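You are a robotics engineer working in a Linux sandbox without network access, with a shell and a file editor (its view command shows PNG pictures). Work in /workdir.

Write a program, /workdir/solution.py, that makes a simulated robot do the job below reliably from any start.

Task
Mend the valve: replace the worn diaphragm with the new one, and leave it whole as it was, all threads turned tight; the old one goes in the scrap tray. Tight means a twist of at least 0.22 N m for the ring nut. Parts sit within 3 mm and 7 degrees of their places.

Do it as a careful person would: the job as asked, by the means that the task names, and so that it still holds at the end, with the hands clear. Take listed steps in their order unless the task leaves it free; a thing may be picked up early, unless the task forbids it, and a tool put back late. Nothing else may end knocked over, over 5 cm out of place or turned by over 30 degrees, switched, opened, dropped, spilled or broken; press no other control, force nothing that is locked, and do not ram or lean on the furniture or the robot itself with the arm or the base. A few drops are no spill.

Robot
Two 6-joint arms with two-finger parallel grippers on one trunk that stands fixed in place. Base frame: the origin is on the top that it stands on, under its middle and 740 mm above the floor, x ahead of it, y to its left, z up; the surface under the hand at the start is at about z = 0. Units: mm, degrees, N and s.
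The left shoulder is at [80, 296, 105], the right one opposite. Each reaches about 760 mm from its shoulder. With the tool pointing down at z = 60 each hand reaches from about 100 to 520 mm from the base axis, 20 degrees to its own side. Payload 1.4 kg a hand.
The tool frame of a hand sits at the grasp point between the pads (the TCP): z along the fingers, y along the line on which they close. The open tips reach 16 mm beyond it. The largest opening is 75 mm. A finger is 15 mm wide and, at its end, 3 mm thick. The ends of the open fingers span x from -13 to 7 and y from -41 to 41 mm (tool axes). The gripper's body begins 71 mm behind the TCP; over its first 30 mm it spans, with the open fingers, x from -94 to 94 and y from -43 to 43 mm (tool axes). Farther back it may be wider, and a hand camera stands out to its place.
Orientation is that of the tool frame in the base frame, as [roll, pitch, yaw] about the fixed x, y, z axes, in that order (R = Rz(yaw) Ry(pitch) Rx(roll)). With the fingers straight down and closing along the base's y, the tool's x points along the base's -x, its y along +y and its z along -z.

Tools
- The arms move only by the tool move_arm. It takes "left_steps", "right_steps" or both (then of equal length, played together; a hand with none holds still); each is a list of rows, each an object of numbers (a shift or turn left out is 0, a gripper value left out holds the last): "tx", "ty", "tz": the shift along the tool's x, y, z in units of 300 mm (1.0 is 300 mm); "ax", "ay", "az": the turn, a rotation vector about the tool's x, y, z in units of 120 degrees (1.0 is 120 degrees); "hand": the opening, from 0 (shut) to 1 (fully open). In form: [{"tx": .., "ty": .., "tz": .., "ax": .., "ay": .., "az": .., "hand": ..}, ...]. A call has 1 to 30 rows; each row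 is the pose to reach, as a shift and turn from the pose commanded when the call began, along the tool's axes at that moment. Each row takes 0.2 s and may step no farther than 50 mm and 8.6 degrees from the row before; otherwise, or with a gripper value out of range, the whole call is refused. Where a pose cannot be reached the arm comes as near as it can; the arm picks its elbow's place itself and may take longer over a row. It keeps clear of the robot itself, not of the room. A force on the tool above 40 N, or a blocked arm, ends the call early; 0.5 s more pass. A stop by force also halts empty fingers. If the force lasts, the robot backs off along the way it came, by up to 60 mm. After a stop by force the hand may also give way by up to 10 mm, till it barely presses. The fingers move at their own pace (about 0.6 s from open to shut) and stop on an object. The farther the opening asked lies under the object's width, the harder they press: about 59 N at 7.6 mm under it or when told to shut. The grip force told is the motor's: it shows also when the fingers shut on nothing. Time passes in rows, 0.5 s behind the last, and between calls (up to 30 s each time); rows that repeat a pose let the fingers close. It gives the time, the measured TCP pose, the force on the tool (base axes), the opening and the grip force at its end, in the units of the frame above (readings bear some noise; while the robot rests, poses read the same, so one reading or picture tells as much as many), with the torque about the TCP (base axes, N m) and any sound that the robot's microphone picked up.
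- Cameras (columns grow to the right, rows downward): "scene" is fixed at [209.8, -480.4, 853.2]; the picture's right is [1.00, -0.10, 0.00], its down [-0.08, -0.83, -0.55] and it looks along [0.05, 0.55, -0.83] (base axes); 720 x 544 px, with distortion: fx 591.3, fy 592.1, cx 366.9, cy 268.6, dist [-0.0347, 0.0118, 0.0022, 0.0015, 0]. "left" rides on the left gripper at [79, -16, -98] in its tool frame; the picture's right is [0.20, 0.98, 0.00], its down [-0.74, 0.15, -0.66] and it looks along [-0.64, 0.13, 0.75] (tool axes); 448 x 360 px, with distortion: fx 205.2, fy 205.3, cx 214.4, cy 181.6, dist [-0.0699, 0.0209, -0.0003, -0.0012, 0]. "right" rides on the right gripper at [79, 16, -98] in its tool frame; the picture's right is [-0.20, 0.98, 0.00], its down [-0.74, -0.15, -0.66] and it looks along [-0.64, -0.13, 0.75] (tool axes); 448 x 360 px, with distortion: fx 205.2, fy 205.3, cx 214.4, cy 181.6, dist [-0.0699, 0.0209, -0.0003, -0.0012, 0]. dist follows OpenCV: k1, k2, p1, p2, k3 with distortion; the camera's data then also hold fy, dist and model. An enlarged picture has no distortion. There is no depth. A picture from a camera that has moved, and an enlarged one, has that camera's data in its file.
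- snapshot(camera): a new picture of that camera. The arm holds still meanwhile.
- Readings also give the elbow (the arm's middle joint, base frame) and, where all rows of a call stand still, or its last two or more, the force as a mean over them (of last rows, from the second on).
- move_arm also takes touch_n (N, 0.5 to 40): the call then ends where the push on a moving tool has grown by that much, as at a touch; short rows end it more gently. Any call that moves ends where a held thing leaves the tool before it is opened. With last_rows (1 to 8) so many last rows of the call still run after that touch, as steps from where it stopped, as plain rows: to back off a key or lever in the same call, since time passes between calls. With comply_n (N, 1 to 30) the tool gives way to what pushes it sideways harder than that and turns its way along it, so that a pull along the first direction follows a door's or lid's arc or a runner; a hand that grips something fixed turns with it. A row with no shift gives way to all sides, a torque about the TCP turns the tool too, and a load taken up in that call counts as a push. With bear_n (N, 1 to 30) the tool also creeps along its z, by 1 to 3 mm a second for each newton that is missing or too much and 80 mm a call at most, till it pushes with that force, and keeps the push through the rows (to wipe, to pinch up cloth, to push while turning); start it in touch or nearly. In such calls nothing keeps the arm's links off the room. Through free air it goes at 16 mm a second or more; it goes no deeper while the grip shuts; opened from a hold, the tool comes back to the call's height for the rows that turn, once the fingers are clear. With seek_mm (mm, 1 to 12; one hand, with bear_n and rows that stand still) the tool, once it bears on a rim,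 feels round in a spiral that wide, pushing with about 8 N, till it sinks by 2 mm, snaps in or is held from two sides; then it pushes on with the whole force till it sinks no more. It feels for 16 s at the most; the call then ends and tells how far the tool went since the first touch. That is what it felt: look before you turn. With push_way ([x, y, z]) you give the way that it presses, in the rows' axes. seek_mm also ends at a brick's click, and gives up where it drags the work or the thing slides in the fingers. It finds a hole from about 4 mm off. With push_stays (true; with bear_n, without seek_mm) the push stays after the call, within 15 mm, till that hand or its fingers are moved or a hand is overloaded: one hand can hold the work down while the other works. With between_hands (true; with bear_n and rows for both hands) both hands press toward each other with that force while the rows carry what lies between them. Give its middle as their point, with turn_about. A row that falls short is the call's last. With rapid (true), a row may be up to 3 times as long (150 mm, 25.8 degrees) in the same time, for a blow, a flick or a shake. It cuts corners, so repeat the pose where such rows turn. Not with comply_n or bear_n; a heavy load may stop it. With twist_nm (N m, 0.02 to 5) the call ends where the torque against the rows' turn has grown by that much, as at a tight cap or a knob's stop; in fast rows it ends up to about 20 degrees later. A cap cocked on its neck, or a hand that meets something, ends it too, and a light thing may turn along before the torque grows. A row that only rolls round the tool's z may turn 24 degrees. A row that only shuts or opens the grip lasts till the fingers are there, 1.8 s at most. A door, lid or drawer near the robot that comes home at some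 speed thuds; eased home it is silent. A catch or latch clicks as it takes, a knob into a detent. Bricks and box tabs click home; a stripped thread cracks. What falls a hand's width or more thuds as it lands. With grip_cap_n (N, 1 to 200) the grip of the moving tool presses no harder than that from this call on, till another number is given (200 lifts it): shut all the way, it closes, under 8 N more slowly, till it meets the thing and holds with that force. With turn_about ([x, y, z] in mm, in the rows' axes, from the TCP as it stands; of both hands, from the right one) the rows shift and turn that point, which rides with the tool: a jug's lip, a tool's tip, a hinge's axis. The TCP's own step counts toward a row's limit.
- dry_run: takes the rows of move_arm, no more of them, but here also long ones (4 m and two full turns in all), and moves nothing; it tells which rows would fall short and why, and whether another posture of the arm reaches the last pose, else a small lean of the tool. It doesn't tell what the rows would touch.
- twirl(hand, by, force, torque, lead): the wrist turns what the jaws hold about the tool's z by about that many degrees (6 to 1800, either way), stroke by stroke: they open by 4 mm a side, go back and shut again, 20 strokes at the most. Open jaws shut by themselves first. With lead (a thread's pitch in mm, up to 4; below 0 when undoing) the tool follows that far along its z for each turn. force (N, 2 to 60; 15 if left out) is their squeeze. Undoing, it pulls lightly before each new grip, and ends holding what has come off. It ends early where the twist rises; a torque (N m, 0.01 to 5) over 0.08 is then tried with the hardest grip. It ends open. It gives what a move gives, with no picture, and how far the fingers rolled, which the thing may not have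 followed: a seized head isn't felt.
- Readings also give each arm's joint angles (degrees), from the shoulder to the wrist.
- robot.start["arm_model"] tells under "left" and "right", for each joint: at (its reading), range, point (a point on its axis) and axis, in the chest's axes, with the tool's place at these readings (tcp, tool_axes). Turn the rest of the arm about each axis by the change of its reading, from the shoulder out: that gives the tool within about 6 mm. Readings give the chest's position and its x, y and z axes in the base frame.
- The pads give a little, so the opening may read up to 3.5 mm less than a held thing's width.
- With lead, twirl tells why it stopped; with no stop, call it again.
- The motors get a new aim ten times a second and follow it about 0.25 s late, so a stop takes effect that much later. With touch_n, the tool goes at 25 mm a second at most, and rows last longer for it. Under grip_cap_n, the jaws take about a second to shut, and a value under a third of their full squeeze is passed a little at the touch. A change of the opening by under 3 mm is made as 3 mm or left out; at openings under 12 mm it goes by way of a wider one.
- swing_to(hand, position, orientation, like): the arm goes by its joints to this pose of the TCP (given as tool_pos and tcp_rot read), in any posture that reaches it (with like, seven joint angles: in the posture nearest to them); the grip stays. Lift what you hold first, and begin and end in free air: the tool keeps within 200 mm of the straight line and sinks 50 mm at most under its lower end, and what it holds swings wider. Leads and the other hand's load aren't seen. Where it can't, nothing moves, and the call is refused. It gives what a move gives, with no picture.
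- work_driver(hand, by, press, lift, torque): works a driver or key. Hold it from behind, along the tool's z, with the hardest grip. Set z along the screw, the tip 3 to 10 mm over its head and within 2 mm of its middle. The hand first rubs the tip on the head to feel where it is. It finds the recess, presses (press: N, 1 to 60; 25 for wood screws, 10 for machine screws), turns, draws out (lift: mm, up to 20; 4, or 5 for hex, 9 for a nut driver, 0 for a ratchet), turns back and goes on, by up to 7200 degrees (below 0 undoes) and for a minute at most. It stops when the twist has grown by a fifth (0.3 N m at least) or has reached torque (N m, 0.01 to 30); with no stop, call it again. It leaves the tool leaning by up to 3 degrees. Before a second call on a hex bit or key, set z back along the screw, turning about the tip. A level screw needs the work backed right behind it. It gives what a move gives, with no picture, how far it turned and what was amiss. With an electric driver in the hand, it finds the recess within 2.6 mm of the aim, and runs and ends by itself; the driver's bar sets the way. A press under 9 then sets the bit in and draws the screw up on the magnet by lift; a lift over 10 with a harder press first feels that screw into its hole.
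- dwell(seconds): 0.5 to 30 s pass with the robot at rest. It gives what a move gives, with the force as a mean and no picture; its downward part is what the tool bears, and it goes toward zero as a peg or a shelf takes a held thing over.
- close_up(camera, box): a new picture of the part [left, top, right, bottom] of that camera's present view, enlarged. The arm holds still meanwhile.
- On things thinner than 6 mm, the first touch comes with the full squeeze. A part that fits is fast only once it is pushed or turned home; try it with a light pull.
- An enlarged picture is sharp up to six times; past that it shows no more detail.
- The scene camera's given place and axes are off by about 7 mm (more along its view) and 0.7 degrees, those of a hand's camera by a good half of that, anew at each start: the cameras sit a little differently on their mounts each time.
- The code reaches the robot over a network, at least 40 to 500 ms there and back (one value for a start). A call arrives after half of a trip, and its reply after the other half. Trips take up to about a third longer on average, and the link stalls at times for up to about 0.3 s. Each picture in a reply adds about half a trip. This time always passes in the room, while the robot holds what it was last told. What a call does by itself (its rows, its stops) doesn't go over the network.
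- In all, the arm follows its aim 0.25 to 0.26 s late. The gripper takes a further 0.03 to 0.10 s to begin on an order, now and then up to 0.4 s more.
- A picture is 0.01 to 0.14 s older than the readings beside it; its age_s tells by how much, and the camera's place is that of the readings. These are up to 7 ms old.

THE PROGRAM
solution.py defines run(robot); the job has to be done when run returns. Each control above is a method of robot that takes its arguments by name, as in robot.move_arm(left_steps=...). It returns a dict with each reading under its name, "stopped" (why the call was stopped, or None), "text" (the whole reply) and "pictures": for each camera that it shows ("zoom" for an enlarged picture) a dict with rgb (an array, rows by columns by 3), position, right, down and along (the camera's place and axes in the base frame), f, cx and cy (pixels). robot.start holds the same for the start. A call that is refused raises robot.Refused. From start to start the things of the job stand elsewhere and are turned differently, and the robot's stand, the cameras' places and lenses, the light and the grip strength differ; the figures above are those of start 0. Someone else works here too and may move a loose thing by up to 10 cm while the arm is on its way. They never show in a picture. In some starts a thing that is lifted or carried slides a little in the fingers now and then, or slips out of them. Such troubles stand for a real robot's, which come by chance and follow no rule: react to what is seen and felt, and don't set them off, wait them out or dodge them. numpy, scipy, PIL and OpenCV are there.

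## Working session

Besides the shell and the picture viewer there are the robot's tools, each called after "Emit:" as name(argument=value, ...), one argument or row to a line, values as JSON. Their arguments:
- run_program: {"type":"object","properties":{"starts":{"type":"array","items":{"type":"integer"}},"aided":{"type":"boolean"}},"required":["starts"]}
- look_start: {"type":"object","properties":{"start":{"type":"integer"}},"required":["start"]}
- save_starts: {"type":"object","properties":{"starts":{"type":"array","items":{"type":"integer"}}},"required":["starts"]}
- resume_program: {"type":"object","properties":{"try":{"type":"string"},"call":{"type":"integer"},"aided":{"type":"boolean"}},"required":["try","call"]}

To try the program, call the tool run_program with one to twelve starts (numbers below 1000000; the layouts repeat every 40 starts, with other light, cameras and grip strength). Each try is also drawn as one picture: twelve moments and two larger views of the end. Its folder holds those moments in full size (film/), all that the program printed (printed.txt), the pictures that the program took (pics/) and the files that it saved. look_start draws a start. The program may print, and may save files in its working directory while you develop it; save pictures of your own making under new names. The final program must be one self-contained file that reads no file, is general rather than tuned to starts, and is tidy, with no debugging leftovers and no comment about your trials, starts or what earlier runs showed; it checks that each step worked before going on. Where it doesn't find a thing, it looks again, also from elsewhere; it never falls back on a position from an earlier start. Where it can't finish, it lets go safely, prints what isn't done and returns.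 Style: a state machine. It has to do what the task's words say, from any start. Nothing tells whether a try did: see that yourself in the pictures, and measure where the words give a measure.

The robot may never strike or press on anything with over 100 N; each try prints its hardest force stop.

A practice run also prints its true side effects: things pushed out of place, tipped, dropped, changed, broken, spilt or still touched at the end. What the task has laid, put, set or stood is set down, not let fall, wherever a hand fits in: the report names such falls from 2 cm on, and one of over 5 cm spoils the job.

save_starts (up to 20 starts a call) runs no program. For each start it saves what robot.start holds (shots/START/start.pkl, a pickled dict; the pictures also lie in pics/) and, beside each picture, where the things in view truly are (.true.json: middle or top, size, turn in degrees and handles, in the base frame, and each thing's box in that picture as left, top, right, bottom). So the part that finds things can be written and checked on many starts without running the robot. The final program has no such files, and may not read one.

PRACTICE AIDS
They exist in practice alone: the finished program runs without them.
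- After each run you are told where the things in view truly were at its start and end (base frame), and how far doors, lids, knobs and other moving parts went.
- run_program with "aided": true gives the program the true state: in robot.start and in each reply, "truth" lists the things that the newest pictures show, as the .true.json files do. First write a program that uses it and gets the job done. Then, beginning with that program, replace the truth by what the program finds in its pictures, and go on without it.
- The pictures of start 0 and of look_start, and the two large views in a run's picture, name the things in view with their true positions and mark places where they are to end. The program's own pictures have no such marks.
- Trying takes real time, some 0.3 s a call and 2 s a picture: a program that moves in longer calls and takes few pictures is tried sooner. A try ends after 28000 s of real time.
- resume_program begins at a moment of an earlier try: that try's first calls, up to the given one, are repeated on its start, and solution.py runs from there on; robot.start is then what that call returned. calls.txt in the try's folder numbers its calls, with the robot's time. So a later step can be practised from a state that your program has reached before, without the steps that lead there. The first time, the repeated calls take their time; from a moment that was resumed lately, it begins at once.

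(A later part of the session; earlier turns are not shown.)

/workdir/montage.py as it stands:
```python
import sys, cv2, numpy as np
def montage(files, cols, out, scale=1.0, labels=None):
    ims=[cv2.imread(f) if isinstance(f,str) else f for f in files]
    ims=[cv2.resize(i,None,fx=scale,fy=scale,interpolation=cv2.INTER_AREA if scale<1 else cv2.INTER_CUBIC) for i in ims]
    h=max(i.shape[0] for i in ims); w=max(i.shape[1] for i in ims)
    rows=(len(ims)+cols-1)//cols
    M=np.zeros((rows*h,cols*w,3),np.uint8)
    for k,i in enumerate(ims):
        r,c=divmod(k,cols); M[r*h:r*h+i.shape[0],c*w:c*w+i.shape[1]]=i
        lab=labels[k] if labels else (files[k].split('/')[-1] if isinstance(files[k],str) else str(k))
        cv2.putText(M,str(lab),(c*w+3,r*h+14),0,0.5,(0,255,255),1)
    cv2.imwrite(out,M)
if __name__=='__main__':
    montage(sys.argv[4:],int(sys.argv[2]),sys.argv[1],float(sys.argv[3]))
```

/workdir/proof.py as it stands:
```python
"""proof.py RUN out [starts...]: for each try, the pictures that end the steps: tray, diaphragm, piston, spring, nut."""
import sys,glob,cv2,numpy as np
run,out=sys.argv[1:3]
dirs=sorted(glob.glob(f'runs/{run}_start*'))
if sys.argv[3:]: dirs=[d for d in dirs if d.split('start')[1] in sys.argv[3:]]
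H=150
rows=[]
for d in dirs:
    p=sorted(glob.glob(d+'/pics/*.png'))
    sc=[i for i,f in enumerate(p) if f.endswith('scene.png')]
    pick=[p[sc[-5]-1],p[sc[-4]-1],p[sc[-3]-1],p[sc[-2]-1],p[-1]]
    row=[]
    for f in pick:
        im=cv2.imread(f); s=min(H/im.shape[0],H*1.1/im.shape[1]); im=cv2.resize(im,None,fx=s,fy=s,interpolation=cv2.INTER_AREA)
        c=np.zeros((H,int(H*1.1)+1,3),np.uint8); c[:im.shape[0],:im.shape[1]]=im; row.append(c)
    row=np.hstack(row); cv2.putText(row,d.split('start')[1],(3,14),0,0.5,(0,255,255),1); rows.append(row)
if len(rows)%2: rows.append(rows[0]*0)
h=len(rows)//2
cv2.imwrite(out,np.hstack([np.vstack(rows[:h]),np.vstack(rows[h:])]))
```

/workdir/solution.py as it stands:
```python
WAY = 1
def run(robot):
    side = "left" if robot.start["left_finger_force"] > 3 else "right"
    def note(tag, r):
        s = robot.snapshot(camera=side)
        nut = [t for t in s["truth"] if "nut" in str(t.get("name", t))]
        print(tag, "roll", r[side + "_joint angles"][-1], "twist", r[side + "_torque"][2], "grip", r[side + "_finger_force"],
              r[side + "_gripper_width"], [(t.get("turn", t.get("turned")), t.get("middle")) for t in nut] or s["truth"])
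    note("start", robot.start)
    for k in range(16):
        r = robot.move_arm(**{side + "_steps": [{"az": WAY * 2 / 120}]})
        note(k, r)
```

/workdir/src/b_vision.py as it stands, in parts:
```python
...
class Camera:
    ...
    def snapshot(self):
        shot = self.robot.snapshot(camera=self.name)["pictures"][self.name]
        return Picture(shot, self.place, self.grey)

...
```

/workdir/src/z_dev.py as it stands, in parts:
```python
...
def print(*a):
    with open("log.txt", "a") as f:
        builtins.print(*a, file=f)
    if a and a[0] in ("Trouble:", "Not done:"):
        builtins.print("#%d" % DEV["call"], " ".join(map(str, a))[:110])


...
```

Emit:
resume_program(
  try="036_start434",
  call=289,
  aided=true,
)

```text
start 434: the program ran to its end; ended at 456 s after 33 calls; force stops 0; side effects: none; picture: runs/037_start434/film.png
truly, at the start (base frame, mm): new diaphragm middle [291.0, 38.0, 13.0], turned 53.0 degrees; air cylinder middle [310.0, 200.0, 107.0], turned -90.0 degrees; ring nut middle [310.0, 200.0, 72.0], turned -90.0 degrees; scrap tray top [370.0, -130.0, 4.0], turned -90.0 degrees; scrap tray middle [370.0, -130.0, 16.0], turned -90.0 degrees; leaflet middle [632.0, 111.0, 133.0], turned -93.0 degrees
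truly, at the end (base frame, mm): air cylinder middle [310.0, 200.0, 107.0], turned -90.0 degrees; ring nut middle [310.0, 200.0, 72.0], turned -9.0 degrees; worn diaphragm middle [370.0, -133.0, 17.0], turned -122.0 degrees; scrap tray top [370.0, -130.0, 4.0], turned -90.0 degrees; leaflet middle [632.0, 111.0, 133.0], turned -93.0 degrees; scrap tray middle [370.0, -130.0, 16.0], turned -90.0 degrees
start roll 0.4 twist -0.03 grip 0.1 75.0 [(None, None)]
0 roll 1.4 twist -0.03 grip 0.1 75.0 [(None, None)]
1 roll 3.2 twist 0.05 grip 0.1 75.0 [(None, None)]
2 roll 4.5 twist 0.03 grip 0.0 75.0 [(None, None)]
3 roll 6.2 twist 0.08 grip 0.0 75.0 [(None, None)]
4 roll 7.6 twist 0.0 grip 0.1 75.0 [(None, None)]
5 roll 9.4 twist 0.04 grip 0.2 75.0 [(None, None)]
6 roll 10.8 twist 0.02 grip 0.1 75.0 [(None, None)]
7 roll 12.7 twist 0.01 grip 0.1 75.0 [(None, None)]
8 roll 13.9 twist 0.0 grip 0.0 75.0 [(None, None)]
9 roll 15.6 twist 0.0 grip 0.1 75.0 [(None, None)]
10 roll 17.5 twist -0.03 grip 0.0 75.0 [(None, None)]
11 roll 18.7 twist 0.04 grip 0.0 75.0 [(None, None)]
12 roll 19.9 twist 0.04 grip 0.1 75.0 [(None, None)]
13 roll 21.7 twist 0.04 grip 0.0 75.0 [(None, None)]
14 roll 23.2 twist 0.0 grip 0.1 75.0 [(None, None)]
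15 roll 25.0 twist 0.09 grip 0.1 75.0 [(None, None)]
```

```bash
cd /workdir && cat > t_tight.py <<'E'
WAY = 1
def run(robot):
    side = "left"
    def note(tag, r):
        s = robot.snapshot(camera=side)
        nut = [t for t in s["truth"] if "nut" in str(t)]
        if tag == "start": print(nut)
        print(tag, "roll", r[side + "_joint angles"][-1], "twist", r[side + "_torque"][2], "grip", r[side + "_finger_force"],
              r[side + "_gripper_width"], [v for t in nut for k, v in t.items() if "turn" in k or "yaw" in k])
    note("start", robot.start)
    for k in range(14):
        r = robot.move_arm(**{side + "_steps": [{"az": WAY * 2 / 120}]})
        note(k, r)
E
cp t_tight.py solution.py
```

```text
(no output)
```

Emit:
resume_program(
  try="036_start434",
  call=288,
  aided=true,
)

```text
start 434: the program ran to its end; ended at 453 s after 29 calls; force stops 0; side effects: dv nut is still touched; picture: runs/038_start434/film.png
truly, at the start (base frame, mm): new diaphragm middle [291.0, 38.0, 13.0], turned 53.0 degrees; air cylinder middle [310.0, 200.0, 107.0], turned -90.0 degrees; ring nut middle [310.0, 200.0, 72.0], turned -90.0 degrees; scrap tray top [370.0, -130.0, 4.0], turned -90.0 degrees; scrap tray middle [370.0, -130.0, 16.0], turned -90.0 degrees; leaflet middle [632.0, 111.0, 133.0], turned -93.0 degrees
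truly, at the end (base frame, mm): air cylinder middle [310.0, 200.0, 107.0], turned -90.0 degrees; ring nut middle [310.0, 200.0, 72.0], turned -9.0 degrees; worn diaphragm middle [370.0, -133.0, 17.0], turned -122.0 degrees; scrap tray top [370.0, -130.0, 4.0], turned -90.0 degrees; leaflet middle [632.0, 111.0, 133.0], turned -93.0 degrees; scrap tray middle [370.0, -130.0, 16.0], turned -90.0 degrees
[{'name': 'ring nut', 'centre': [310.0, 200.0, 72.0], 'size': [54.0, 54.0, 18.0], 'yaw': -9.0, 'tilt': 0, 'foot_top_z': [63.0, 81.0]}]
start roll 17.0 twist 0.65 grip 28.6 53.1 [-9.0]
0 roll 15.4 twist 0.66 grip 29.9 53.4 [-9.0]
1 roll 13.2 twist 0.63 grip 30.5 53.6 [-9.0]
2 roll 11.0 twist 0.56 grip 31.1 53.6 [-9.0]
3 roll 9.0 twist 0.47 grip 31.3 53.6 [-9.0]
4 roll 6.5 twist 0.38 grip 30.2 53.4 [-9.0]
5 roll 4.4 twist 0.25 grip 29.4 53.1 [-9.0]
6 roll 2.3 twist 0.25 grip 28.3 52.9 [-9.0]
7 roll 1.4 twist 0.36 grip 27.3 52.9 [-9.0]
8 roll 0.6 twist 0.51 grip 27.8 52.9 [-9.0]
9 roll -0.5 twist 0.66 grip 27.7 52.9 [-9.0]
10 roll -1.7 twist 0.75 grip 28.0 52.9 [-9.0]
11 roll -3.4 twist 0.74 grip 29.0 53.1 [-9.0]
12 roll -5.8 twist 0.63 grip 30.5 53.4 [-9.0]
13 roll -7.8 twist 0.56 grip 30.5 53.6 [-9.0]
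```

```bash
cd /workdir && sed -e 's/^WAY = 1/WAY = -1/' -e 's/range(14)/range(26)/' t_tight.py > solution.py
```

```text
(no output)
```

Emit:
resume_program(
  try="036_start434",
  call=288,
  aided=true,
)

```text
start 434: the program ran to its end; ended at 466 s after 53 calls; force stops 0; side effects: dv nut is still touched; picture: runs/039_start434/film.png
truly, at the start (base frame, mm): new diaphragm middle [291.0, 38.0, 13.0], turned 53.0 degrees; air cylinder middle [310.0, 200.0, 107.0], turned -90.0 degrees; ring nut middle [310.0, 200.0, 72.0], turned -90.0 degrees; scrap tray top [370.0, -130.0, 4.0], turned -90.0 degrees; scrap tray middle [370.0, -130.0, 16.0], turned -90.0 degrees; leaflet middle [632.0, 111.0, 133.0], turned -93.0 degrees
truly, at the end (base frame, mm): air cylinder middle [310.0, 200.0, 107.0], turned -90.0 degrees; ring nut middle [310.0, 200.0, 72.0], turned 33.0 degrees; worn diaphragm middle [370.0, -133.0, 17.0], turned -122.0 degrees; scrap tray top [370.0, -130.0, 4.0], turned -90.0 degrees; leaflet middle [632.0, 111.0, 133.0], turned -93.0 degrees; scrap tray middle [370.0, -130.0, 16.0], turned -90.0 degrees
[{'name': 'ring nut', 'centre': [310.0, 200.0, 72.0], 'size': [54.0, 54.0, 18.0], 'yaw': -9.0, 'tilt': 0, 'foot_top_z': [63.0, 81.0]}]
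start roll 17.0 twist 0.65 grip 28.6 53.1 [-9.0]
0 roll 17.1 twist 0.36 grip 29.0 53.1 [-9.0]
1 roll 17.2 twist 0.15 grip 28.3 53.1 [-9.0]
2 roll 17.4 twist -0.09 grip 28.7 53.1 [-9.0]
3 roll 18.2 twist -0.14 grip 28.2 52.9 [-9.0]
4 roll 19.3 twist -0.33 grip 27.6 52.9 [-9.0]
5 roll 20.3 twist -0.43 grip 27.0 52.9 [-8.0]
6 roll 23.5 twist -0.08 grip 29.1 52.9 [-5.0]
7 roll 25.6 twist -0.09 grip 28.7 52.7 [-2.0]
8 roll 27.3 twist -0.1 grip 29.1 52.7 [0.0]
9 roll 28.9 twist -0.14 grip 28.4 52.7 [1.0]
10 roll 30.9 twist -0.11 grip 29.1 52.7 [4.0]
11 roll 32.5 twist -0.09 grip 28.7 52.7 [5.0]
12 roll 34.2 twist -0.11 grip 28.7 52.7 [7.0]
13 roll 36.0 twist -0.15 grip 28.8 52.7 [9.0]
14 roll 37.1 twist -0.33 grip 28.6 52.7 [10.0]
15 roll 38.2 twist -0.3 grip 28.3 52.7 [12.0]
16 roll 41.3 twist -0.08 grip 28.2 52.7 [15.0]
17 roll 43.2 twist -0.1 grip 28.7 52.7 [17.0]
18 roll 44.9 twist -0.12 grip 28.9 52.7 [19.0]
19 roll 47.0 twist -0.12 grip 28.6 52.7 [22.0]
20 roll 48.8 twist -0.1 grip 29.4 52.7 [23.0]
21 roll 50.6 twist -0.1 grip 29.1 52.7 [26.0]
22 roll 52.4 twist -0.16 grip 28.7 52.7 [28.0]
23 roll 54.3 twist -0.11 grip 28.6 52.7 [30.0]
24 roll 56.3 twist -0.06 grip 28.3 52.7 [32.0]
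25 roll 57.7 twist -0.12 grip 28.5 52.7 [33.0]
```

```bash
cd /workdir && cp final_v1.py solution.py && cmp solution.py runs/036_start433/solution.py && echo same; cd runs/036_start433/pics && F=$(ls *.png | awk -F_ '$1>=196 && $1<=232'); echo $F; cd /workdir && python3 - <<'E'
import glob,cv2
from montage import montage
f=[x for x in sorted(glob.glob('runs/036_start433/pics/*.png')) if 196<=int(x.split('/')[-1][:3])<=232]
ims=[]
for x in f:
    im=cv2.imread(x); s=260/max(im.shape[:2]); ims.append(cv2.resize(im,None,fx=s,fy=s,interpolation=cv2.INTER_AREA))
montage(ims,6,'view/m.png',1.0,[x.split('/')[-1] for x in f])
E
```

```text
same
196_zoom.png 199_zoom.png 201_zoom.png 209_scene.png 210_scene.png 211_zoom.png 214_zoom.png 216_zoom.png 222_zoom.png 225_zoom.png 227_zoom.png 232_zoom.png
```

View /workdir/view/m.png

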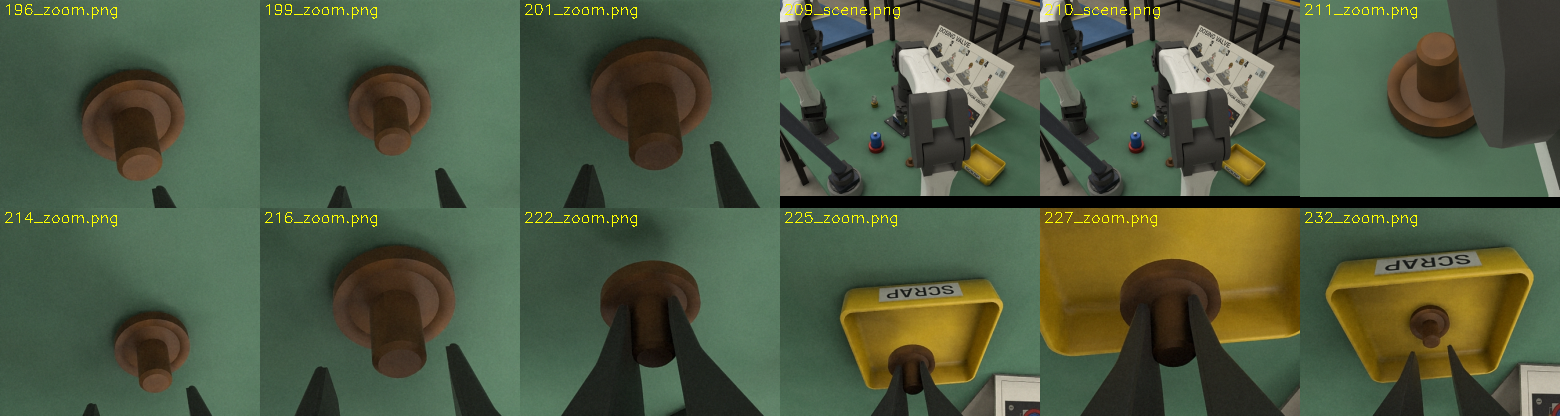

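Emit:
run_program(
  starts=[436,437,438,439,520,561,606,647,693,731,775,823],
  aided=false,
)

```text
start 436: the program ran to its end; ended at 511 s after 338 calls; force stops 0; side effects: none; picture: runs/040_start436/film.png
truly, at the start (base frame, mm): new diaphragm middle [207.0, 91.0, 13.0], turned 122.0 degrees; air cylinder middle [310.0, 100.0, 107.0], turned -90.0 degrees; ring nut middle [310.0, 100.0, 72.0], turned -90.0 degrees; scrap tray top [370.0, -230.0, 4.0], turned -90.0 degrees; scrap tray middle [370.0, -230.0, 16.0], turned -90.0 degrees; leaflet middle [490.0, 128.0, 133.0], turned -86.0 degrees
truly, at the end (base frame, mm): air cylinder middle [310.0, 99.0, 107.0], turned -91.0 degrees; ring nut middle [310.0, 100.0, 72.0], turned -57.0 degrees; scrap tray middle [370.0, -230.0, 16.0], turned -90.0 degrees
Done: things found
Done: ring nut undone
Done: air cylinder taken off
Done: piston and spring taken out
Done: worn diaphragm in the scrap tray
Done: new diaphragm fitted
Done: piston fitted
Done: spring in place
Done: air cylinder fitted
Done: ring nut tight
Done: hands clear

start 437: the program ran to its end; ended at 483 s after 329 calls; force stops 0; side effects: none; picture: runs/040_start437/film.png
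truly, at the start (base frame, mm): new diaphragm middle [213.0, -82.0, 13.0], turned -139.0 degrees; air cylinder middle [310.0, 100.0, 107.0], turned -90.0 degrees; ring nut middle [310.0, 100.0, 72.0], turned -90.0 degrees; scrap tray top [335.0, -132.0, 4.0], turned 27.0 degrees; scrap tray middle [335.0, -132.0, 16.0], turned 27.0 degrees; leaflet middle [618.0, -14.0, 133.0], turned -104.0 degrees
truly, at the end (base frame, mm): air cylinder middle [310.0, 99.0, 107.0], turned -91.0 degrees; ring nut middle [310.0, 100.0, 72.0], turned -66.0 degrees; worn diaphragm middle [337.0, -136.0, 17.0], turned -108.0 degrees; scrap tray top [335.0, -132.0, 4.0], turned 27.0 degrees; scrap tray middle [335.0, -132.0, 16.0], turned 27.0 degrees
Done: things found
Done: ring nut undone
Done: air cylinder taken off
Done: piston and spring taken out
Done: worn diaphragm in the scrap tray
Done: new diaphragm fitted
Done: piston fitted
Done: spring in place
Done: air cylinder fitted
Done: ring nut tight
Done: hands clear

start 438: the program ran to its end; ended at 425 s after 306 calls; force stops 0; side effects: none; picture: runs/040_start438/film.png
truly, at the start (base frame, mm): new diaphragm middle [370.0, -80.0, 13.0], turned -55.0 degrees; air cylinder middle [310.0, -150.0, 107.0], turned -90.0 degrees; ring nut middle [310.0, -150.0, 72.0], turned -90.0 degrees; scrap tray top [304.0, -346.0, 4.0], turned 98.0 degrees; scrap tray middle [304.0, -346.0, 16.0], turned 98.0 degrees; leaflet middle [570.0, -126.0, 133.0], turned -79.0 degrees
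truly, at the end (base frame, mm): air cylinder middle [310.0, -150.0, 107.0], turned -91.0 degrees; ring nut middle [310.0, -150.0, 72.0], turned -3.0 degrees; worn diaphragm middle [306.0, -347.0, 17.0], turned -133.0 degrees; scrap tray top [304.0, -346.0, 4.0], turned 98.0 degrees; scrap tray middle [304.0, -346.0, 16.0], turned 98.0 degrees
Done: things found
Done: ring nut undone
Done: air cylinder taken off
Done: piston and spring taken out
Done: worn diaphragm in the scrap tray
Done: new diaphragm fitted
Done: piston fitted
Done: spring in place
Done: air cylinder fitted
Done: ring nut tight
Done: hands clear

start 439: the program ran to its end; ended at 544 s after 306 calls; force stops 0; side effects: none; picture: runs/040_start439/film.png
truly, at the start (base frame, mm): new diaphragm middle [233.0, 83.0, 13.0], turned -37.0 degrees; air cylinder middle [310.0, 200.0, 107.0], turned -90.0 degrees; ring nut middle [310.0, 200.0, 72.0], turned -90.0 degrees; scrap tray top [370.0, -130.0, 4.0], turned -90.0 degrees; leaflet middle [500.0, 287.0, 133.0], turned -92.0 degrees; scrap tray middle [370.0, -130.0, 16.0], turned -90.0 degrees
truly, at the end (base frame, mm): air cylinder middle [310.0, 200.0, 107.0], turned -89.0 degrees; ring nut middle [310.0, 200.0, 72.0], turned 0.0 degrees; worn diaphragm middle [374.0, -133.0, 17.0], turned -130.0 degrees; scrap tray top [370.0, -130.0, 4.0], turned -90.0 degrees; leaflet middle [500.0, 287.0, 133.0], turned -92.0 degrees; scrap tray middle [370.0, -130.0, 16.0], turned -90.0 degrees
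Done: things found
Done: ring nut undone
Done: air cylinder taken off
Done: piston and spring taken out
Done: worn diaphragm in the scrap tray
Done: new diaphragm fitted
Done: piston fitted
Done: spring in place
Done: air cylinder fitted
Done: ring nut tight
Done: hands clear

start 520: the program ran to its end; ended at 568 s after 344 calls; force stops 0; side effects: none; picture: runs/040_start520/film.png
truly, at the start (base frame, mm): new diaphragm middle [318.0, 217.0, 13.0], turned -49.0 degrees; air cylinder middle [310.0, 100.0, 107.0], turned -90.0 degrees; ring nut middle [310.0, 100.0, 72.0], turned -90.0 degrees; scrap tray top [370.0, -230.0, 4.0], turned -90.0 degrees; scrap tray middle [370.0, -230.0, 16.0], turned -90.0 degrees; leaflet middle [528.0, 212.0, 133.0], turned -71.0 degrees
truly, at the end (base frame, mm): air cylinder middle [309.0, 100.0, 107.0], turned -89.0 degrees; ring nut middle [310.0, 100.0, 72.0], turned -62.0 degrees; worn diaphragm middle [370.0, -229.0, 17.0], turned 170.0 degrees; scrap tray top [370.0, -230.0, 4.0], turned -90.0 degrees; scrap tray middle [370.0, -230.0, 16.0], turned -90.0 degrees
Done: things found
Done: ring nut undone
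Done: air cylinder taken off
Done: piston and spring taken out
Done: worn diaphragm in the scrap tray
Done: new diaphragm fitted
Done: piston fitted
Done: spring in place
Done: air cylinder fitted
Done: ring nut tight
Done: hands clear

start 561: the program ran to its end; ended at 514 s after 335 calls; force stops 0; side effects: none; picture: runs/040_start561/film.png
truly, at the start (base frame, mm): new diaphragm middle [240.0, -72.0, 13.0], turned -49.0 degrees; air cylinder middle [310.0, 100.0, 107.0], turned -90.0 degrees; ring nut middle [310.0, 100.0, 72.0], turned -90.0 degrees; scrap tray top [309.0, -184.0, 4.0], turned -15.0 degrees; scrap tray middle [309.0, -184.0, 16.0], turned -15.0 degrees; leaflet middle [638.0, -16.0, 133.0], turned -103.0 degrees
truly, at the end (base frame, mm): air cylinder middle [310.0, 100.0, 107.0], turned -87.0 degrees; ring nut middle [310.0, 100.0, 72.0], turned -57.0 degrees; worn diaphragm middle [310.0, -188.0, 17.0], turned -114.0 degrees; scrap tray middle [309.0, -184.0, 16.0], turned -15.0 degrees
Done: things found
Done: ring nut undone
Done: air cylinder taken off
Done: piston and spring taken out
Done: worn diaphragm in the scrap tray
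Done: new diaphragm fitted
Done: piston fitted
Done: spring in place
Done: air cylinder fitted
Done: ring nut tight
Done: hands clear

start 606: the program ran to its end; ended at 500 s after 307 calls; force stops 0; side effects: none; picture: runs/040_start606/film.png
truly, at the start (base frame, mm): new diaphragm middle [173.0, -31.0, 13.0], turned -64.0 degrees; air cylinder middle [160.0, -150.0, 107.0], turned -90.0 degrees; ring nut middle [160.0, -150.0, 72.0], turned -90.0 degrees; scrap tray top [220.0, -480.0, 4.0], turned -90.0 degrees; leaflet middle [448.0, -116.0, 133.0], turned -102.0 degrees; scrap tray middle [220.0, -480.0, 16.0], turned -90.0 degrees
truly, at the end (base frame, mm): air cylinder middle [161.0, -151.0, 107.0], turned -91.0 degrees; ring nut middle [160.0, -150.0, 72.0], turned -62.0 degrees; worn diaphragm middle [218.0, -483.0, 17.0], turned 166.0 degrees; scrap tray top [220.0, -480.0, 4.0], turned -90.0 degrees; scrap tray middle [220.0, -480.0, 16.0], turned -90.0 degrees
Done: things found
Done: ring nut undone
Done: air cylinder taken off
Done: piston and spring taken out
Done: worn diaphragm in the scrap tray
Done: new diaphragm fitted
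Done: piston fitted
Done: spring in place
Done: air cylinder fitted
Done: ring nut tight
Done: hands clear

start 647: the program ran to its end; ended at 534 s after 315 calls; force stops 0; side effects: none; picture: runs/040_start647/film.png
truly, at the start (base frame, mm): new diaphragm middle [97.0, 130.0, 13.0], turned 10.0 degrees; air cylinder middle [310.0, 200.0, 107.0], turned -90.0 degrees; ring nut middle [310.0, 200.0, 72.0], turned -90.0 degrees; scrap tray top [370.0, -130.0, 4.0], turned -90.0 degrees; scrap tray middle [370.0, -130.0, 16.0], turned -90.0 degrees; leaflet middle [610.0, 89.0, 133.0], turned -95.0 degrees
truly, at the end (base frame, mm): air cylinder middle [310.0, 200.0, 107.0], turned -87.0 degrees; ring nut middle [310.0, 200.0, 72.0], turned -2.0 degrees
Done: things found
Done: ring nut undone
Done: air cylinder taken off
Done: piston and spring taken out
Done: worn diaphragm in the scrap tray
Done: new diaphragm fitted
Done: piston fitted
Done: spring in place
Done: air cylinder fitted
Done: ring nut tight
Done: hands clear

start 693: the program ran to its end; ended at 534 s after 384 calls; force stops 0; side effects: none; picture: runs/040_start693/film.png
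truly, at the start (base frame, mm): new diaphragm middle [190.0, -147.0, 13.0], turned 153.0 degrees; air cylinder middle [310.0, -200.0, 107.0], turned -90.0 degrees; ring nut middle [310.0, -200.0, 72.0], turned -90.0 degrees; scrap tray top [255.0, -334.0, 4.0], turned 151.0 degrees; leaflet middle [543.0, -218.0, 133.0], turned -70.0 degrees; scrap tray middle [255.0, -334.0, 16.0], turned 151.0 degrees
truly, at the end (base frame, mm): air cylinder middle [311.0, -200.0, 107.0], turned -93.0 degrees; ring nut middle [310.0, -200.0, 72.0], turned -72.0 degrees; worn diaphragm middle [254.0, -336.0, 17.0], turned -162.0 degrees; scrap tray top [255.0, -334.0, 4.0], turned 151.0 degrees; scrap tray middle [255.0, -334.0, 16.0], turned 151.0 degrees; leaflet middle [543.0, -218.0, 133.0], turned -70.0 degrees
Done: things found
Done: ring nut undone
Done: air cylinder taken off
Done: piston and spring taken out
Done: worn diaphragm in the scrap tray
Done: new diaphragm fitted
Trouble: the piston does not go home
Done: piston fitted
Done: spring in place
Done: air cylinder fitted
Done: ring nut tight
Done: hands clear

start 731: the program ran to its end; ended at 501 s after 336 calls; force stops 0; side effects: none; picture: runs/040_start731/film.png
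truly, at the start (base frame, mm): new diaphragm middle [242.0, 14.0, 13.0], turned 103.0 degrees; air cylinder middle [310.0, 100.0, 107.0], turned -90.0 degrees; ring nut middle [310.0, 100.0, 72.0], turned -90.0 degrees; scrap tray top [346.0, -145.0, 4.0], turned -135.0 degrees; leaflet middle [486.0, 184.0, 133.0], turned -89.0 degrees; scrap tray middle [346.0, -145.0, 16.0], turned -135.0 degrees
truly, at the end (base frame, mm): air cylinder middle [310.0, 99.0, 107.0], turned -92.0 degrees; ring nut middle [310.0, 100.0, 72.0], turned -62.0 degrees; scrap tray middle [346.0, -145.0, 16.0], turned -135.0 degrees; leaflet middle [486.0, 184.0, 133.0], turned -89.0 degrees
Done: things found
Done: ring nut undone
Done: air cylinder taken off
Done: piston and spring taken out
Done: worn diaphragm in the scrap tray
Done: new diaphragm fitted
Done: piston fitted
Done: spring in place
Done: air cylinder fitted
Done: ring nut tight
Done: hands clear

start 775: the program ran to its end; ended at 491 s after 314 calls; force stops 0; side effects: none; picture: runs/040_start775/film.png
truly, at the start (base frame, mm): new diaphragm middle [214.0, -334.0, 13.0], turned 165.0 degrees; air cylinder middle [260.0, -200.0, 107.0], turned -90.0 degrees; ring nut middle [260.0, -200.0, 72.0], turned -90.0 degrees; scrap tray top [347.0, -311.0, 4.0], turned 116.0 degrees; scrap tray middle [347.0, -311.0, 16.0], turned 116.0 degrees; leaflet middle [537.0, -104.0, 133.0], turned -90.0 degrees
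truly, at the end (base frame, mm): air cylinder middle [261.0, -200.0, 107.0], turned -88.0 degrees; ring nut middle [260.0, -200.0, 72.0], turned -62.0 degrees; worn diaphragm middle [348.0, -312.0, 17.0], turned -119.0 degrees; scrap tray top [347.0, -311.0, 4.0], turned 116.0 degrees; scrap tray middle [347.0, -311.0, 16.0], turned 116.0 degrees
Done: things found
Done: ring nut undone
Done: air cylinder taken off
Done: piston and spring taken out
Done: worn diaphragm in the scrap tray
Done: new diaphragm fitted
Done: piston fitted
Done: spring in place
Done: air cylinder fitted
Done: ring nut tight
Done: hands clear

start 823: the program ran to its end; ended at 515 s after 304 calls; force stops 0; side effects: none; picture: runs/040_start823/film.png
truly, at the start (base frame, mm): new diaphragm middle [395.0, -407.0, 13.0], turned -4.0 degrees; air cylinder middle [310.0, -200.0, 107.0], turned -90.0 degrees; ring nut middle [310.0, -200.0, 72.0], turned -90.0 degrees; scrap tray top [263.0, -414.0, 4.0], turned 120.0 degrees; leaflet middle [601.0, -254.0, 133.0], turned -90.0 degrees; scrap tray middle [263.0, -414.0, 16.0], turned 120.0 degrees
truly, at the end (base frame, mm): air cylinder middle [310.0, -201.0, 107.0], turned -87.0 degrees; ring nut middle [310.0, -200.0, 72.0], turned -60.0 degrees; worn diaphragm middle [266.0, -417.0, 17.0], turned -141.0 degrees; scrap tray top [263.0, -414.0, 4.0], turned 120.0 degrees; scrap tray middle [263.0, -414.0, 16.0], turned 120.0 degrees
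Done: things found
Done: ring nut undone
Done: air cylinder taken off
Done: piston and spring taken out
Done: worn diaphragm in the scrap tray
Done: new diaphragm fitted
Done: piston fitted
Done: spring in place
Done: air cylinder fitted
Done: ring nut tight
Done: hands clear
```

```bash
cd /workdir && python3 proof.py 040 view/p040a.png 436 437 438 439 520 561 606 647 731 775 823; ls runs/040_start693/pics/*scene.png | xargs -n1 basename | tr '\n' ' '; python3 - <<'E'
import glob,cv2
from montage import montage
p=sorted(glob.glob('runs/040_start693/pics/*.png'))
sc=[i for i,f in enumerate(p) if f.endswith('scene.png')]
f=[p[sc[-6]-1],p[sc[-5]-1]]+p[sc[-5]+1:sc[-4]][4::2]+[p[sc[-3]-1],p[sc[-2]-1],p[-1]]
ims=[]
for x in f:
    im=cv2.imread(x); s=200/max(im.shape[:2]); ims.append(cv2.resize(im,None,fx=s,fy=s,interpolation=cv2.INTER_AREA))
montage(ims,8,'view/m.png',1.0,[x.split('/')[-1] for x in f])
E
```

```text
000_scene.png 006_scene.png 035_scene.png 128_scene.png 149_scene.png 170_scene.png 191_scene.png 215_scene.png 303_scene.png 328_scene.png 332_scene.png 359_scene.png 
```

View /workdir/view/p040a.png

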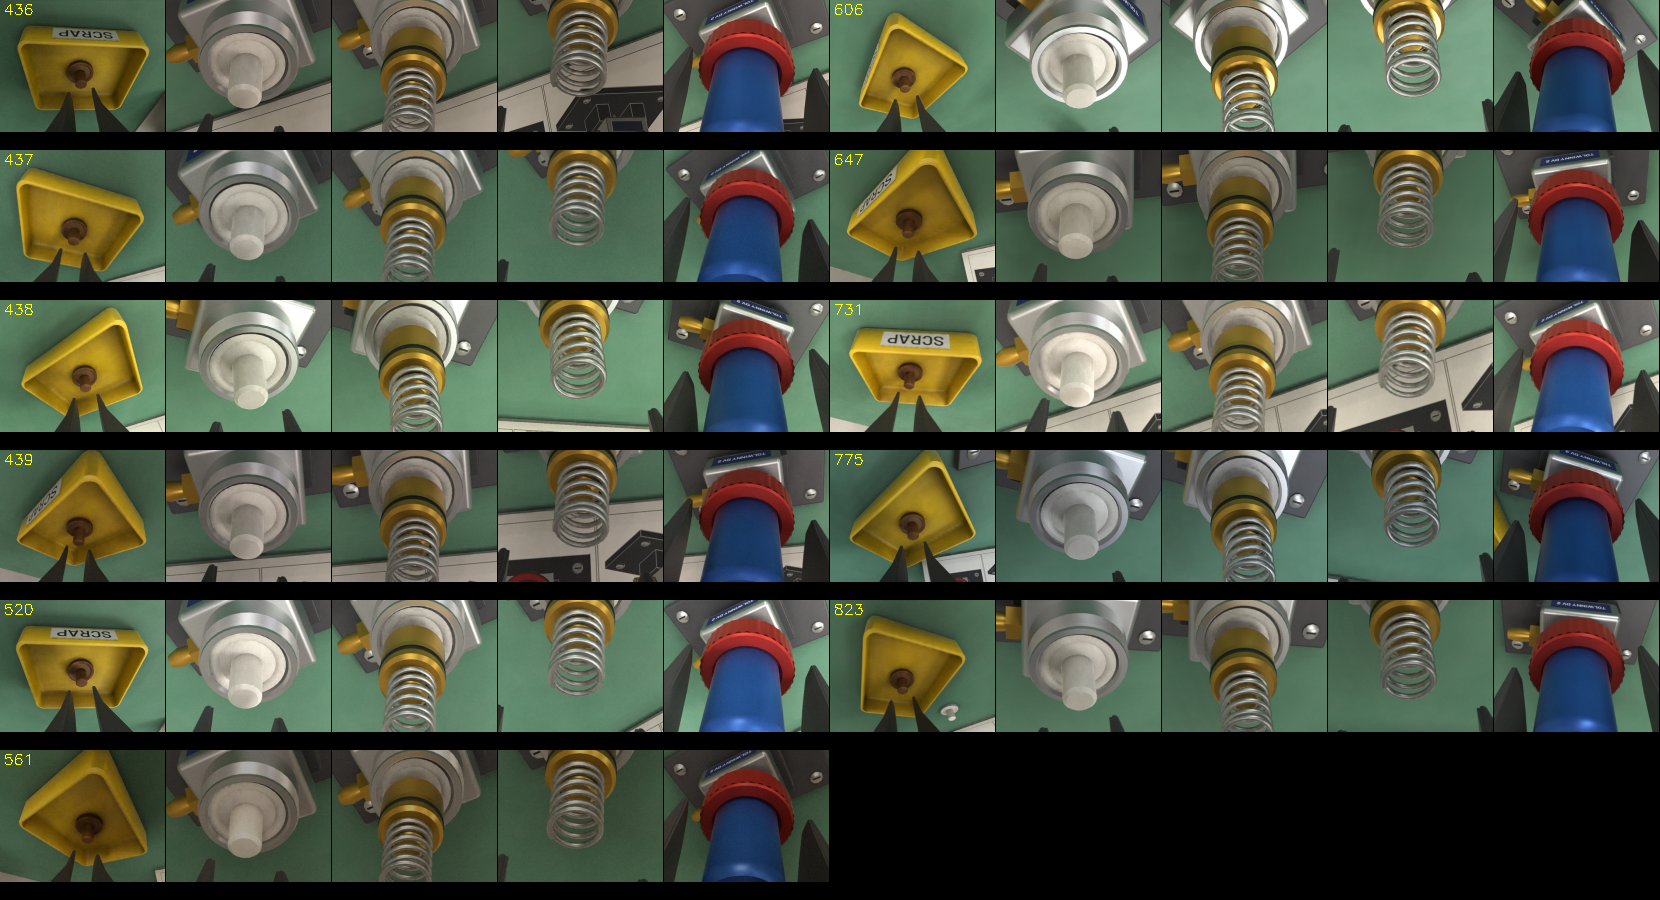

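View /workdir/view/m.png

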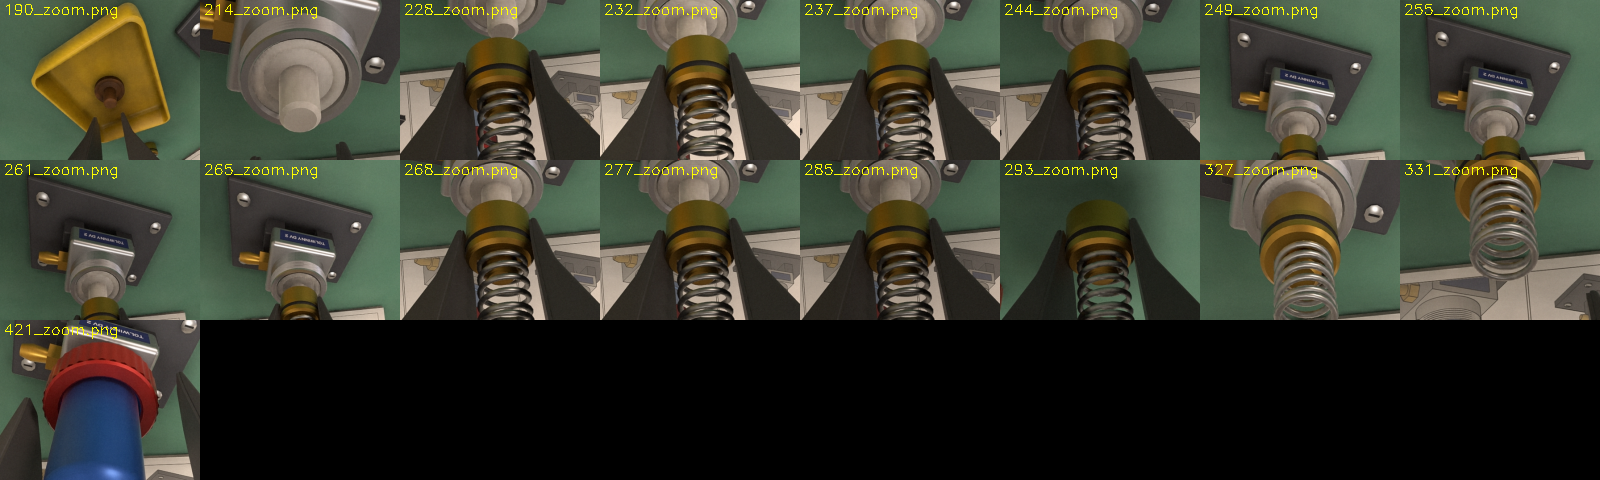

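```bash
cd /workdir && tail -12 runs/040_start439/calls.txt | tr '\n' ';'; sed -e 's/^WAY = 1/WAY = -1/' -e 's/range(14)/range(12)/' t_tight.py > solution.py
```

```text
295 527.7 s move_arm;296 528.8 s move_arm;297 529.9 s move_arm;298 531.0 s move_arm;299 532.1 s move_arm;300 533.4 s move_arm;301 534.5 s move_arm;302 534.9 s close_up;303 535.8 s close_up;304 537.9 s move_arm;305 540.0 s move_arm;306 543.9 s move_arm;
```

Emit:
resume_program(
  try="040_start439",
  call=299,
  aided=true,
)

```text
start 439: the program ran to its end; ended at 553 s after 25 calls; force stops 0; side effects: dv nut is still touched; picture: runs/041_start439/film.png
truly, at the start (base frame, mm): new diaphragm middle [233.0, 83.0, 13.0], turned -37.0 degrees; air cylinder middle [310.0, 200.0, 107.0], turned -90.0 degrees; ring nut middle [310.0, 200.0, 72.0], turned -90.0 degrees; scrap tray top [370.0, -130.0, 4.0], turned -90.0 degrees; leaflet middle [500.0, 287.0, 133.0], turned -92.0 degrees; scrap tray middle [370.0, -130.0, 16.0], turned -90.0 degrees
truly, at the end (base frame, mm): air cylinder middle [310.0, 200.0, 107.0], turned -89.0 degrees; ring nut middle [310.0, 200.0, 72.0], turned 17.0 degrees; worn diaphragm middle [374.0, -133.0, 17.0], turned -130.0 degrees; scrap tray top [370.0, -130.0, 4.0], turned -90.0 degrees; leaflet middle [500.0, 287.0, 133.0], turned -92.0 degrees; scrap tray middle [370.0, -130.0, 16.0], turned -90.0 degrees
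[{'name': 'ring nut', 'centre': [310.0, 200.0, 72.0], 'size': [54.0, 54.0, 18.0], 'yaw': 0.0, 'tilt': 0, 'foot_top_z': [63.0, 81.0]}]
start roll 9.2 twist 0.71 grip 28.8 52.9 [0.0]
0 roll 9.3 twist 0.3 grip 28.7 52.9 [0.0]
1 roll 9.3 twist 0.16 grip 29.0 52.9 [0.0]
2 roll 9.6 twist -0.14 grip 29.0 52.9 [0.0]
3 roll 9.7 twist -0.35 grip 28.9 52.9 [0.0]
4 roll 12.1 twist -0.12 grip 28.7 52.9 [3.0]
5 roll 14.3 twist -0.12 grip 28.3 52.9 [6.0]
6 roll 15.9 twist -0.14 grip 28.5 52.9 [8.0]
7 roll 17.8 twist -0.17 grip 28.6 52.9 [10.0]
8 roll 18.1 twist -0.41 grip 29.1 52.9 [10.0]
9 roll 19.3 twist -0.42 grip 29.0 52.9 [12.0]
10 roll 22.5 twist -0.1 grip 28.8 52.9 [16.0]
11 roll 24.4 twist -0.11 grip 28.4 52.9 [17.0]
```

```bash
cd /workdir && cp final_v1.py solution.py; ls runs/033_start286 | grep -v "jpg\|pkl" ; sed -n 1,124p src/z_dev.py | grep -n "truth" ; cat lg.py | head -30; grep -n "nut" runs/033_start286/printed.txt | head -8 | cut -c1-250
```

```text
calls.txt
film
film.png
log.txt
pics
printed.txt
solution.py
6:DEV = dict(fit=0, call=0, truth={}, draw=True, tag="")
117:            for t in r.get("truth") or []:
120:                    if DEV["truth"].get(t["name"]) != now:
122:                    DEV["truth"][t["name"]] = now
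"""lg.py run [from_call to_call] [-f: with fits] [-t: with truth] [-w width]"""
import sys,re,glob
a=[x for x in sys.argv[1:] if not x.startswith('-')];fl=[x for x in sys.argv[1:] if x.startswith('-')]
d=sorted(glob.glob('/workdir/runs/*'+a[0]))[-1]
lo,hi=(int(a[1]),int(a[2])) if len(a)>2 else (0,10**9)
call=0
import os
for l in open(d+('/log.txt' if os.path.exists(d+'/log.txt') else '/printed.txt')):
    l=l.rstrip()
    m=re.match(r'#(\d+)',l) or re.match(r'=== STATE \w+ call (\d+)',l)
    if m: call=int(m[1])
    if not lo<=call<=hi: continue
    s=l.strip()
    if s.startswith('fit') and '-f' not in fl: continue
    if s.startswith('TRUTH') and '-t' not in fl: continue
    if '-s' in fl and (s.startswith('#') or s.startswith('spot')): continue
    l=re.sub(r' sd \[.*','',l) if '-d' not in fl else l
    l=re.sub(r"\{'(\w+)': ([\d.]+)\}",r'\1=\2',l).replace('array','')
    l=re.sub(r'STOP stopped in row (\d+) \(\w+ hand\): (.{0,38}).*',r'STOP r\1 \2',l)
    if '-l' not in fl: l=re.sub(r' lag \[[^\]]*\]','',l)
    if '-m' not in fl: l=re.sub(r' F \[[^,]*,[^,]*, ([^\]]*)\] M \[[^,]*,[^,]*, ([^\]]*)\]',r' Fz \1 Mz \2',l)
    print(re.sub(r' +',' ',l).replace('[ ','[')[:200])
```

```bash
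cd /workdir && grep -n "TRUTH ring nut\|=== STATE" runs/033_start286/log.txt | cut -c1-170 | head -40
```

```text
1:=== STATE SURVEY call 0 real -0 error [('left', array([0., 0., 0., 0., 0., 0.])), ('right', array([0., 0., 0., 0., 0., 0.]))]
4:        TRUTH ring nut ([160.0, -150.0, 72.0], 0) -90.0
70:=== STATE UNDO_NUT call 30 real 70 error [('right', array([-0. ,  0. , -0.6, -1.3, -0.9, -0. ])), ('left', array([-0. , -0. ,  3.2,  1.7, -3.7,  0. ]))]
85:        TRUTH ring nut ([160.0, -150.0, 73.0], 0) 19.0
88:        TRUTH ring nut ([160.0, -150.0, 73.0], 0) 129.0
94:        TRUTH ring nut ([160.0, -150.0, 74.0], 0) -123.0
97:        TRUTH ring nut ([160.0, -150.0, 74.0], 0) -13.0
106:        TRUTH ring nut ([160.0, -150.0, 75.0], 0) 96.0
109:        TRUTH ring nut ([160.0, -150.0, 75.0], 0) -155.0
116:        TRUTH ring nut ([160.0, -150.0, 75.0], 0) -46.0
119:        TRUTH ring nut ([160.0, -150.0, 76.0], 0) 64.0
125:        TRUTH ring nut ([160.0, -150.0, 76.0], 0) 173.0
128:        TRUTH ring nut ([160.0, -150.0, 77.0], 0) -77.0
136:        TRUTH ring nut ([160.0, -150.0, 77.0], 0) 30.0
139:        TRUTH ring nut ([160.0, -150.0, 77.0], 0) 31.0
143:        TRUTH ring nut ([160.0, -150.0, 78.0], 0) 140.0
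153:        TRUTH ring nut ([160.0, -150.0, 78.0], 0) -113.0
158:        TRUTH ring nut ([160.0, -150.0, 78.0], 0) -112.0
160:        TRUTH ring nut ([160.0, -150.0, 79.0], 1) -3.0
164:        TRUTH ring nut ([159.0, -151.0, 86.0], 1) -2.0
167:        TRUTH ring nut ([158.0, -150.0, 95.0], 1) -2.0
170:        TRUTH ring nut ([157.0, -151.0, 79.0], 1) -2.0
173:        TRUTH ring nut ([160.0, -150.0, 78.0], 0) 0.0
179:=== STATE LIFT_CYLINDER call 109 real 212 error [('right', array([-0.9, -0.9, -1.9, -1. , -1.3,  0.1])), ('left', array([-0. , -0. ,  3.2,  1.7, -3.7,  0. ]))]
188:        TRUTH ring nut ([160.0, -150.0, 83.0], 0) -1.0
191:        TRUTH ring nut ([159.0, -152.0, 106.0], 0) -1.0
194:        TRUTH ring nut ([160.0, -150.0, 127.0], 0) -1.0
197:        TRUTH ring nut ([161.0, -149.0, 146.0], 0) -1.0
205:        TRUTH ring nut ([254.0, -58.0, 50.0], 2) -44.0
208:        TRUTH ring nut ([258.0, -54.0, 38.0], 2) -44.0
213:        TRUTH ring nut ([257.0, -55.0, 12.0], 2) -44.0
216:        TRUTH ring nut ([256.0, -56.0, 9.0], 0) -44.0
224:=== STATE LIFT_PISTON call 129 real 263 error [('right', array([-1.1,  0.3, -0.5, -1.5, -1.1,  0.2])), ('left', array([-0. , -0. ,  3.2,  1.7, -3.7,  0. ]))]
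261:=== STATE SCRAP_DIAPHRAGM call 146 real 301 error [('right', array([-0.3, -1.2, -0.4, -1.5, -0.6, -0.1])), ('left', array([-0. , -0. ,  3.2,  1.7, -3.7,  0. ]))]
292:=== STATE FIT_DIAPHRAGM call 165 real 344 error [('right', array([-0.4, -0.5, -0.3, -1.4, -0.6,  0.1])), ('left', array([-0. , -0. ,  3.2,  1.7, -3.7,  0. ]))]
334:=== STATE FIT_PISTON call 191 real 392 error [('right', array([-0.7, -0.3, -0.4, -1.5, -1.1,  0.1])), ('left', array([-0. , -0. ,  3.2,  1.7, -3.7,  0. ]))]
428:=== STATE CHECK_SPRING call 234 real 487 error [('right', array([-1.1, -1. , -0.4, -1.2, -1.3,  0.2])), ('left', array([-0. , -0. ,  3.2,  1.7, -3.7,  0. ]))]
433:=== STATE FIT_CYLINDER call 238 real 492 error [('right', array([-1.3, -1. , -0.5, -1.2, -1.4,  0.2])), ('left', array([-0. , -0. ,  3.2,  1.7, -3.7,  0. ]))]
441:        TRUTH ring nut ([256.0, -57.0, 9.0], 0) -44.0
444:        TRUTH ring nut ([254.0, -61.0, 21.0], 2) -44.0
```

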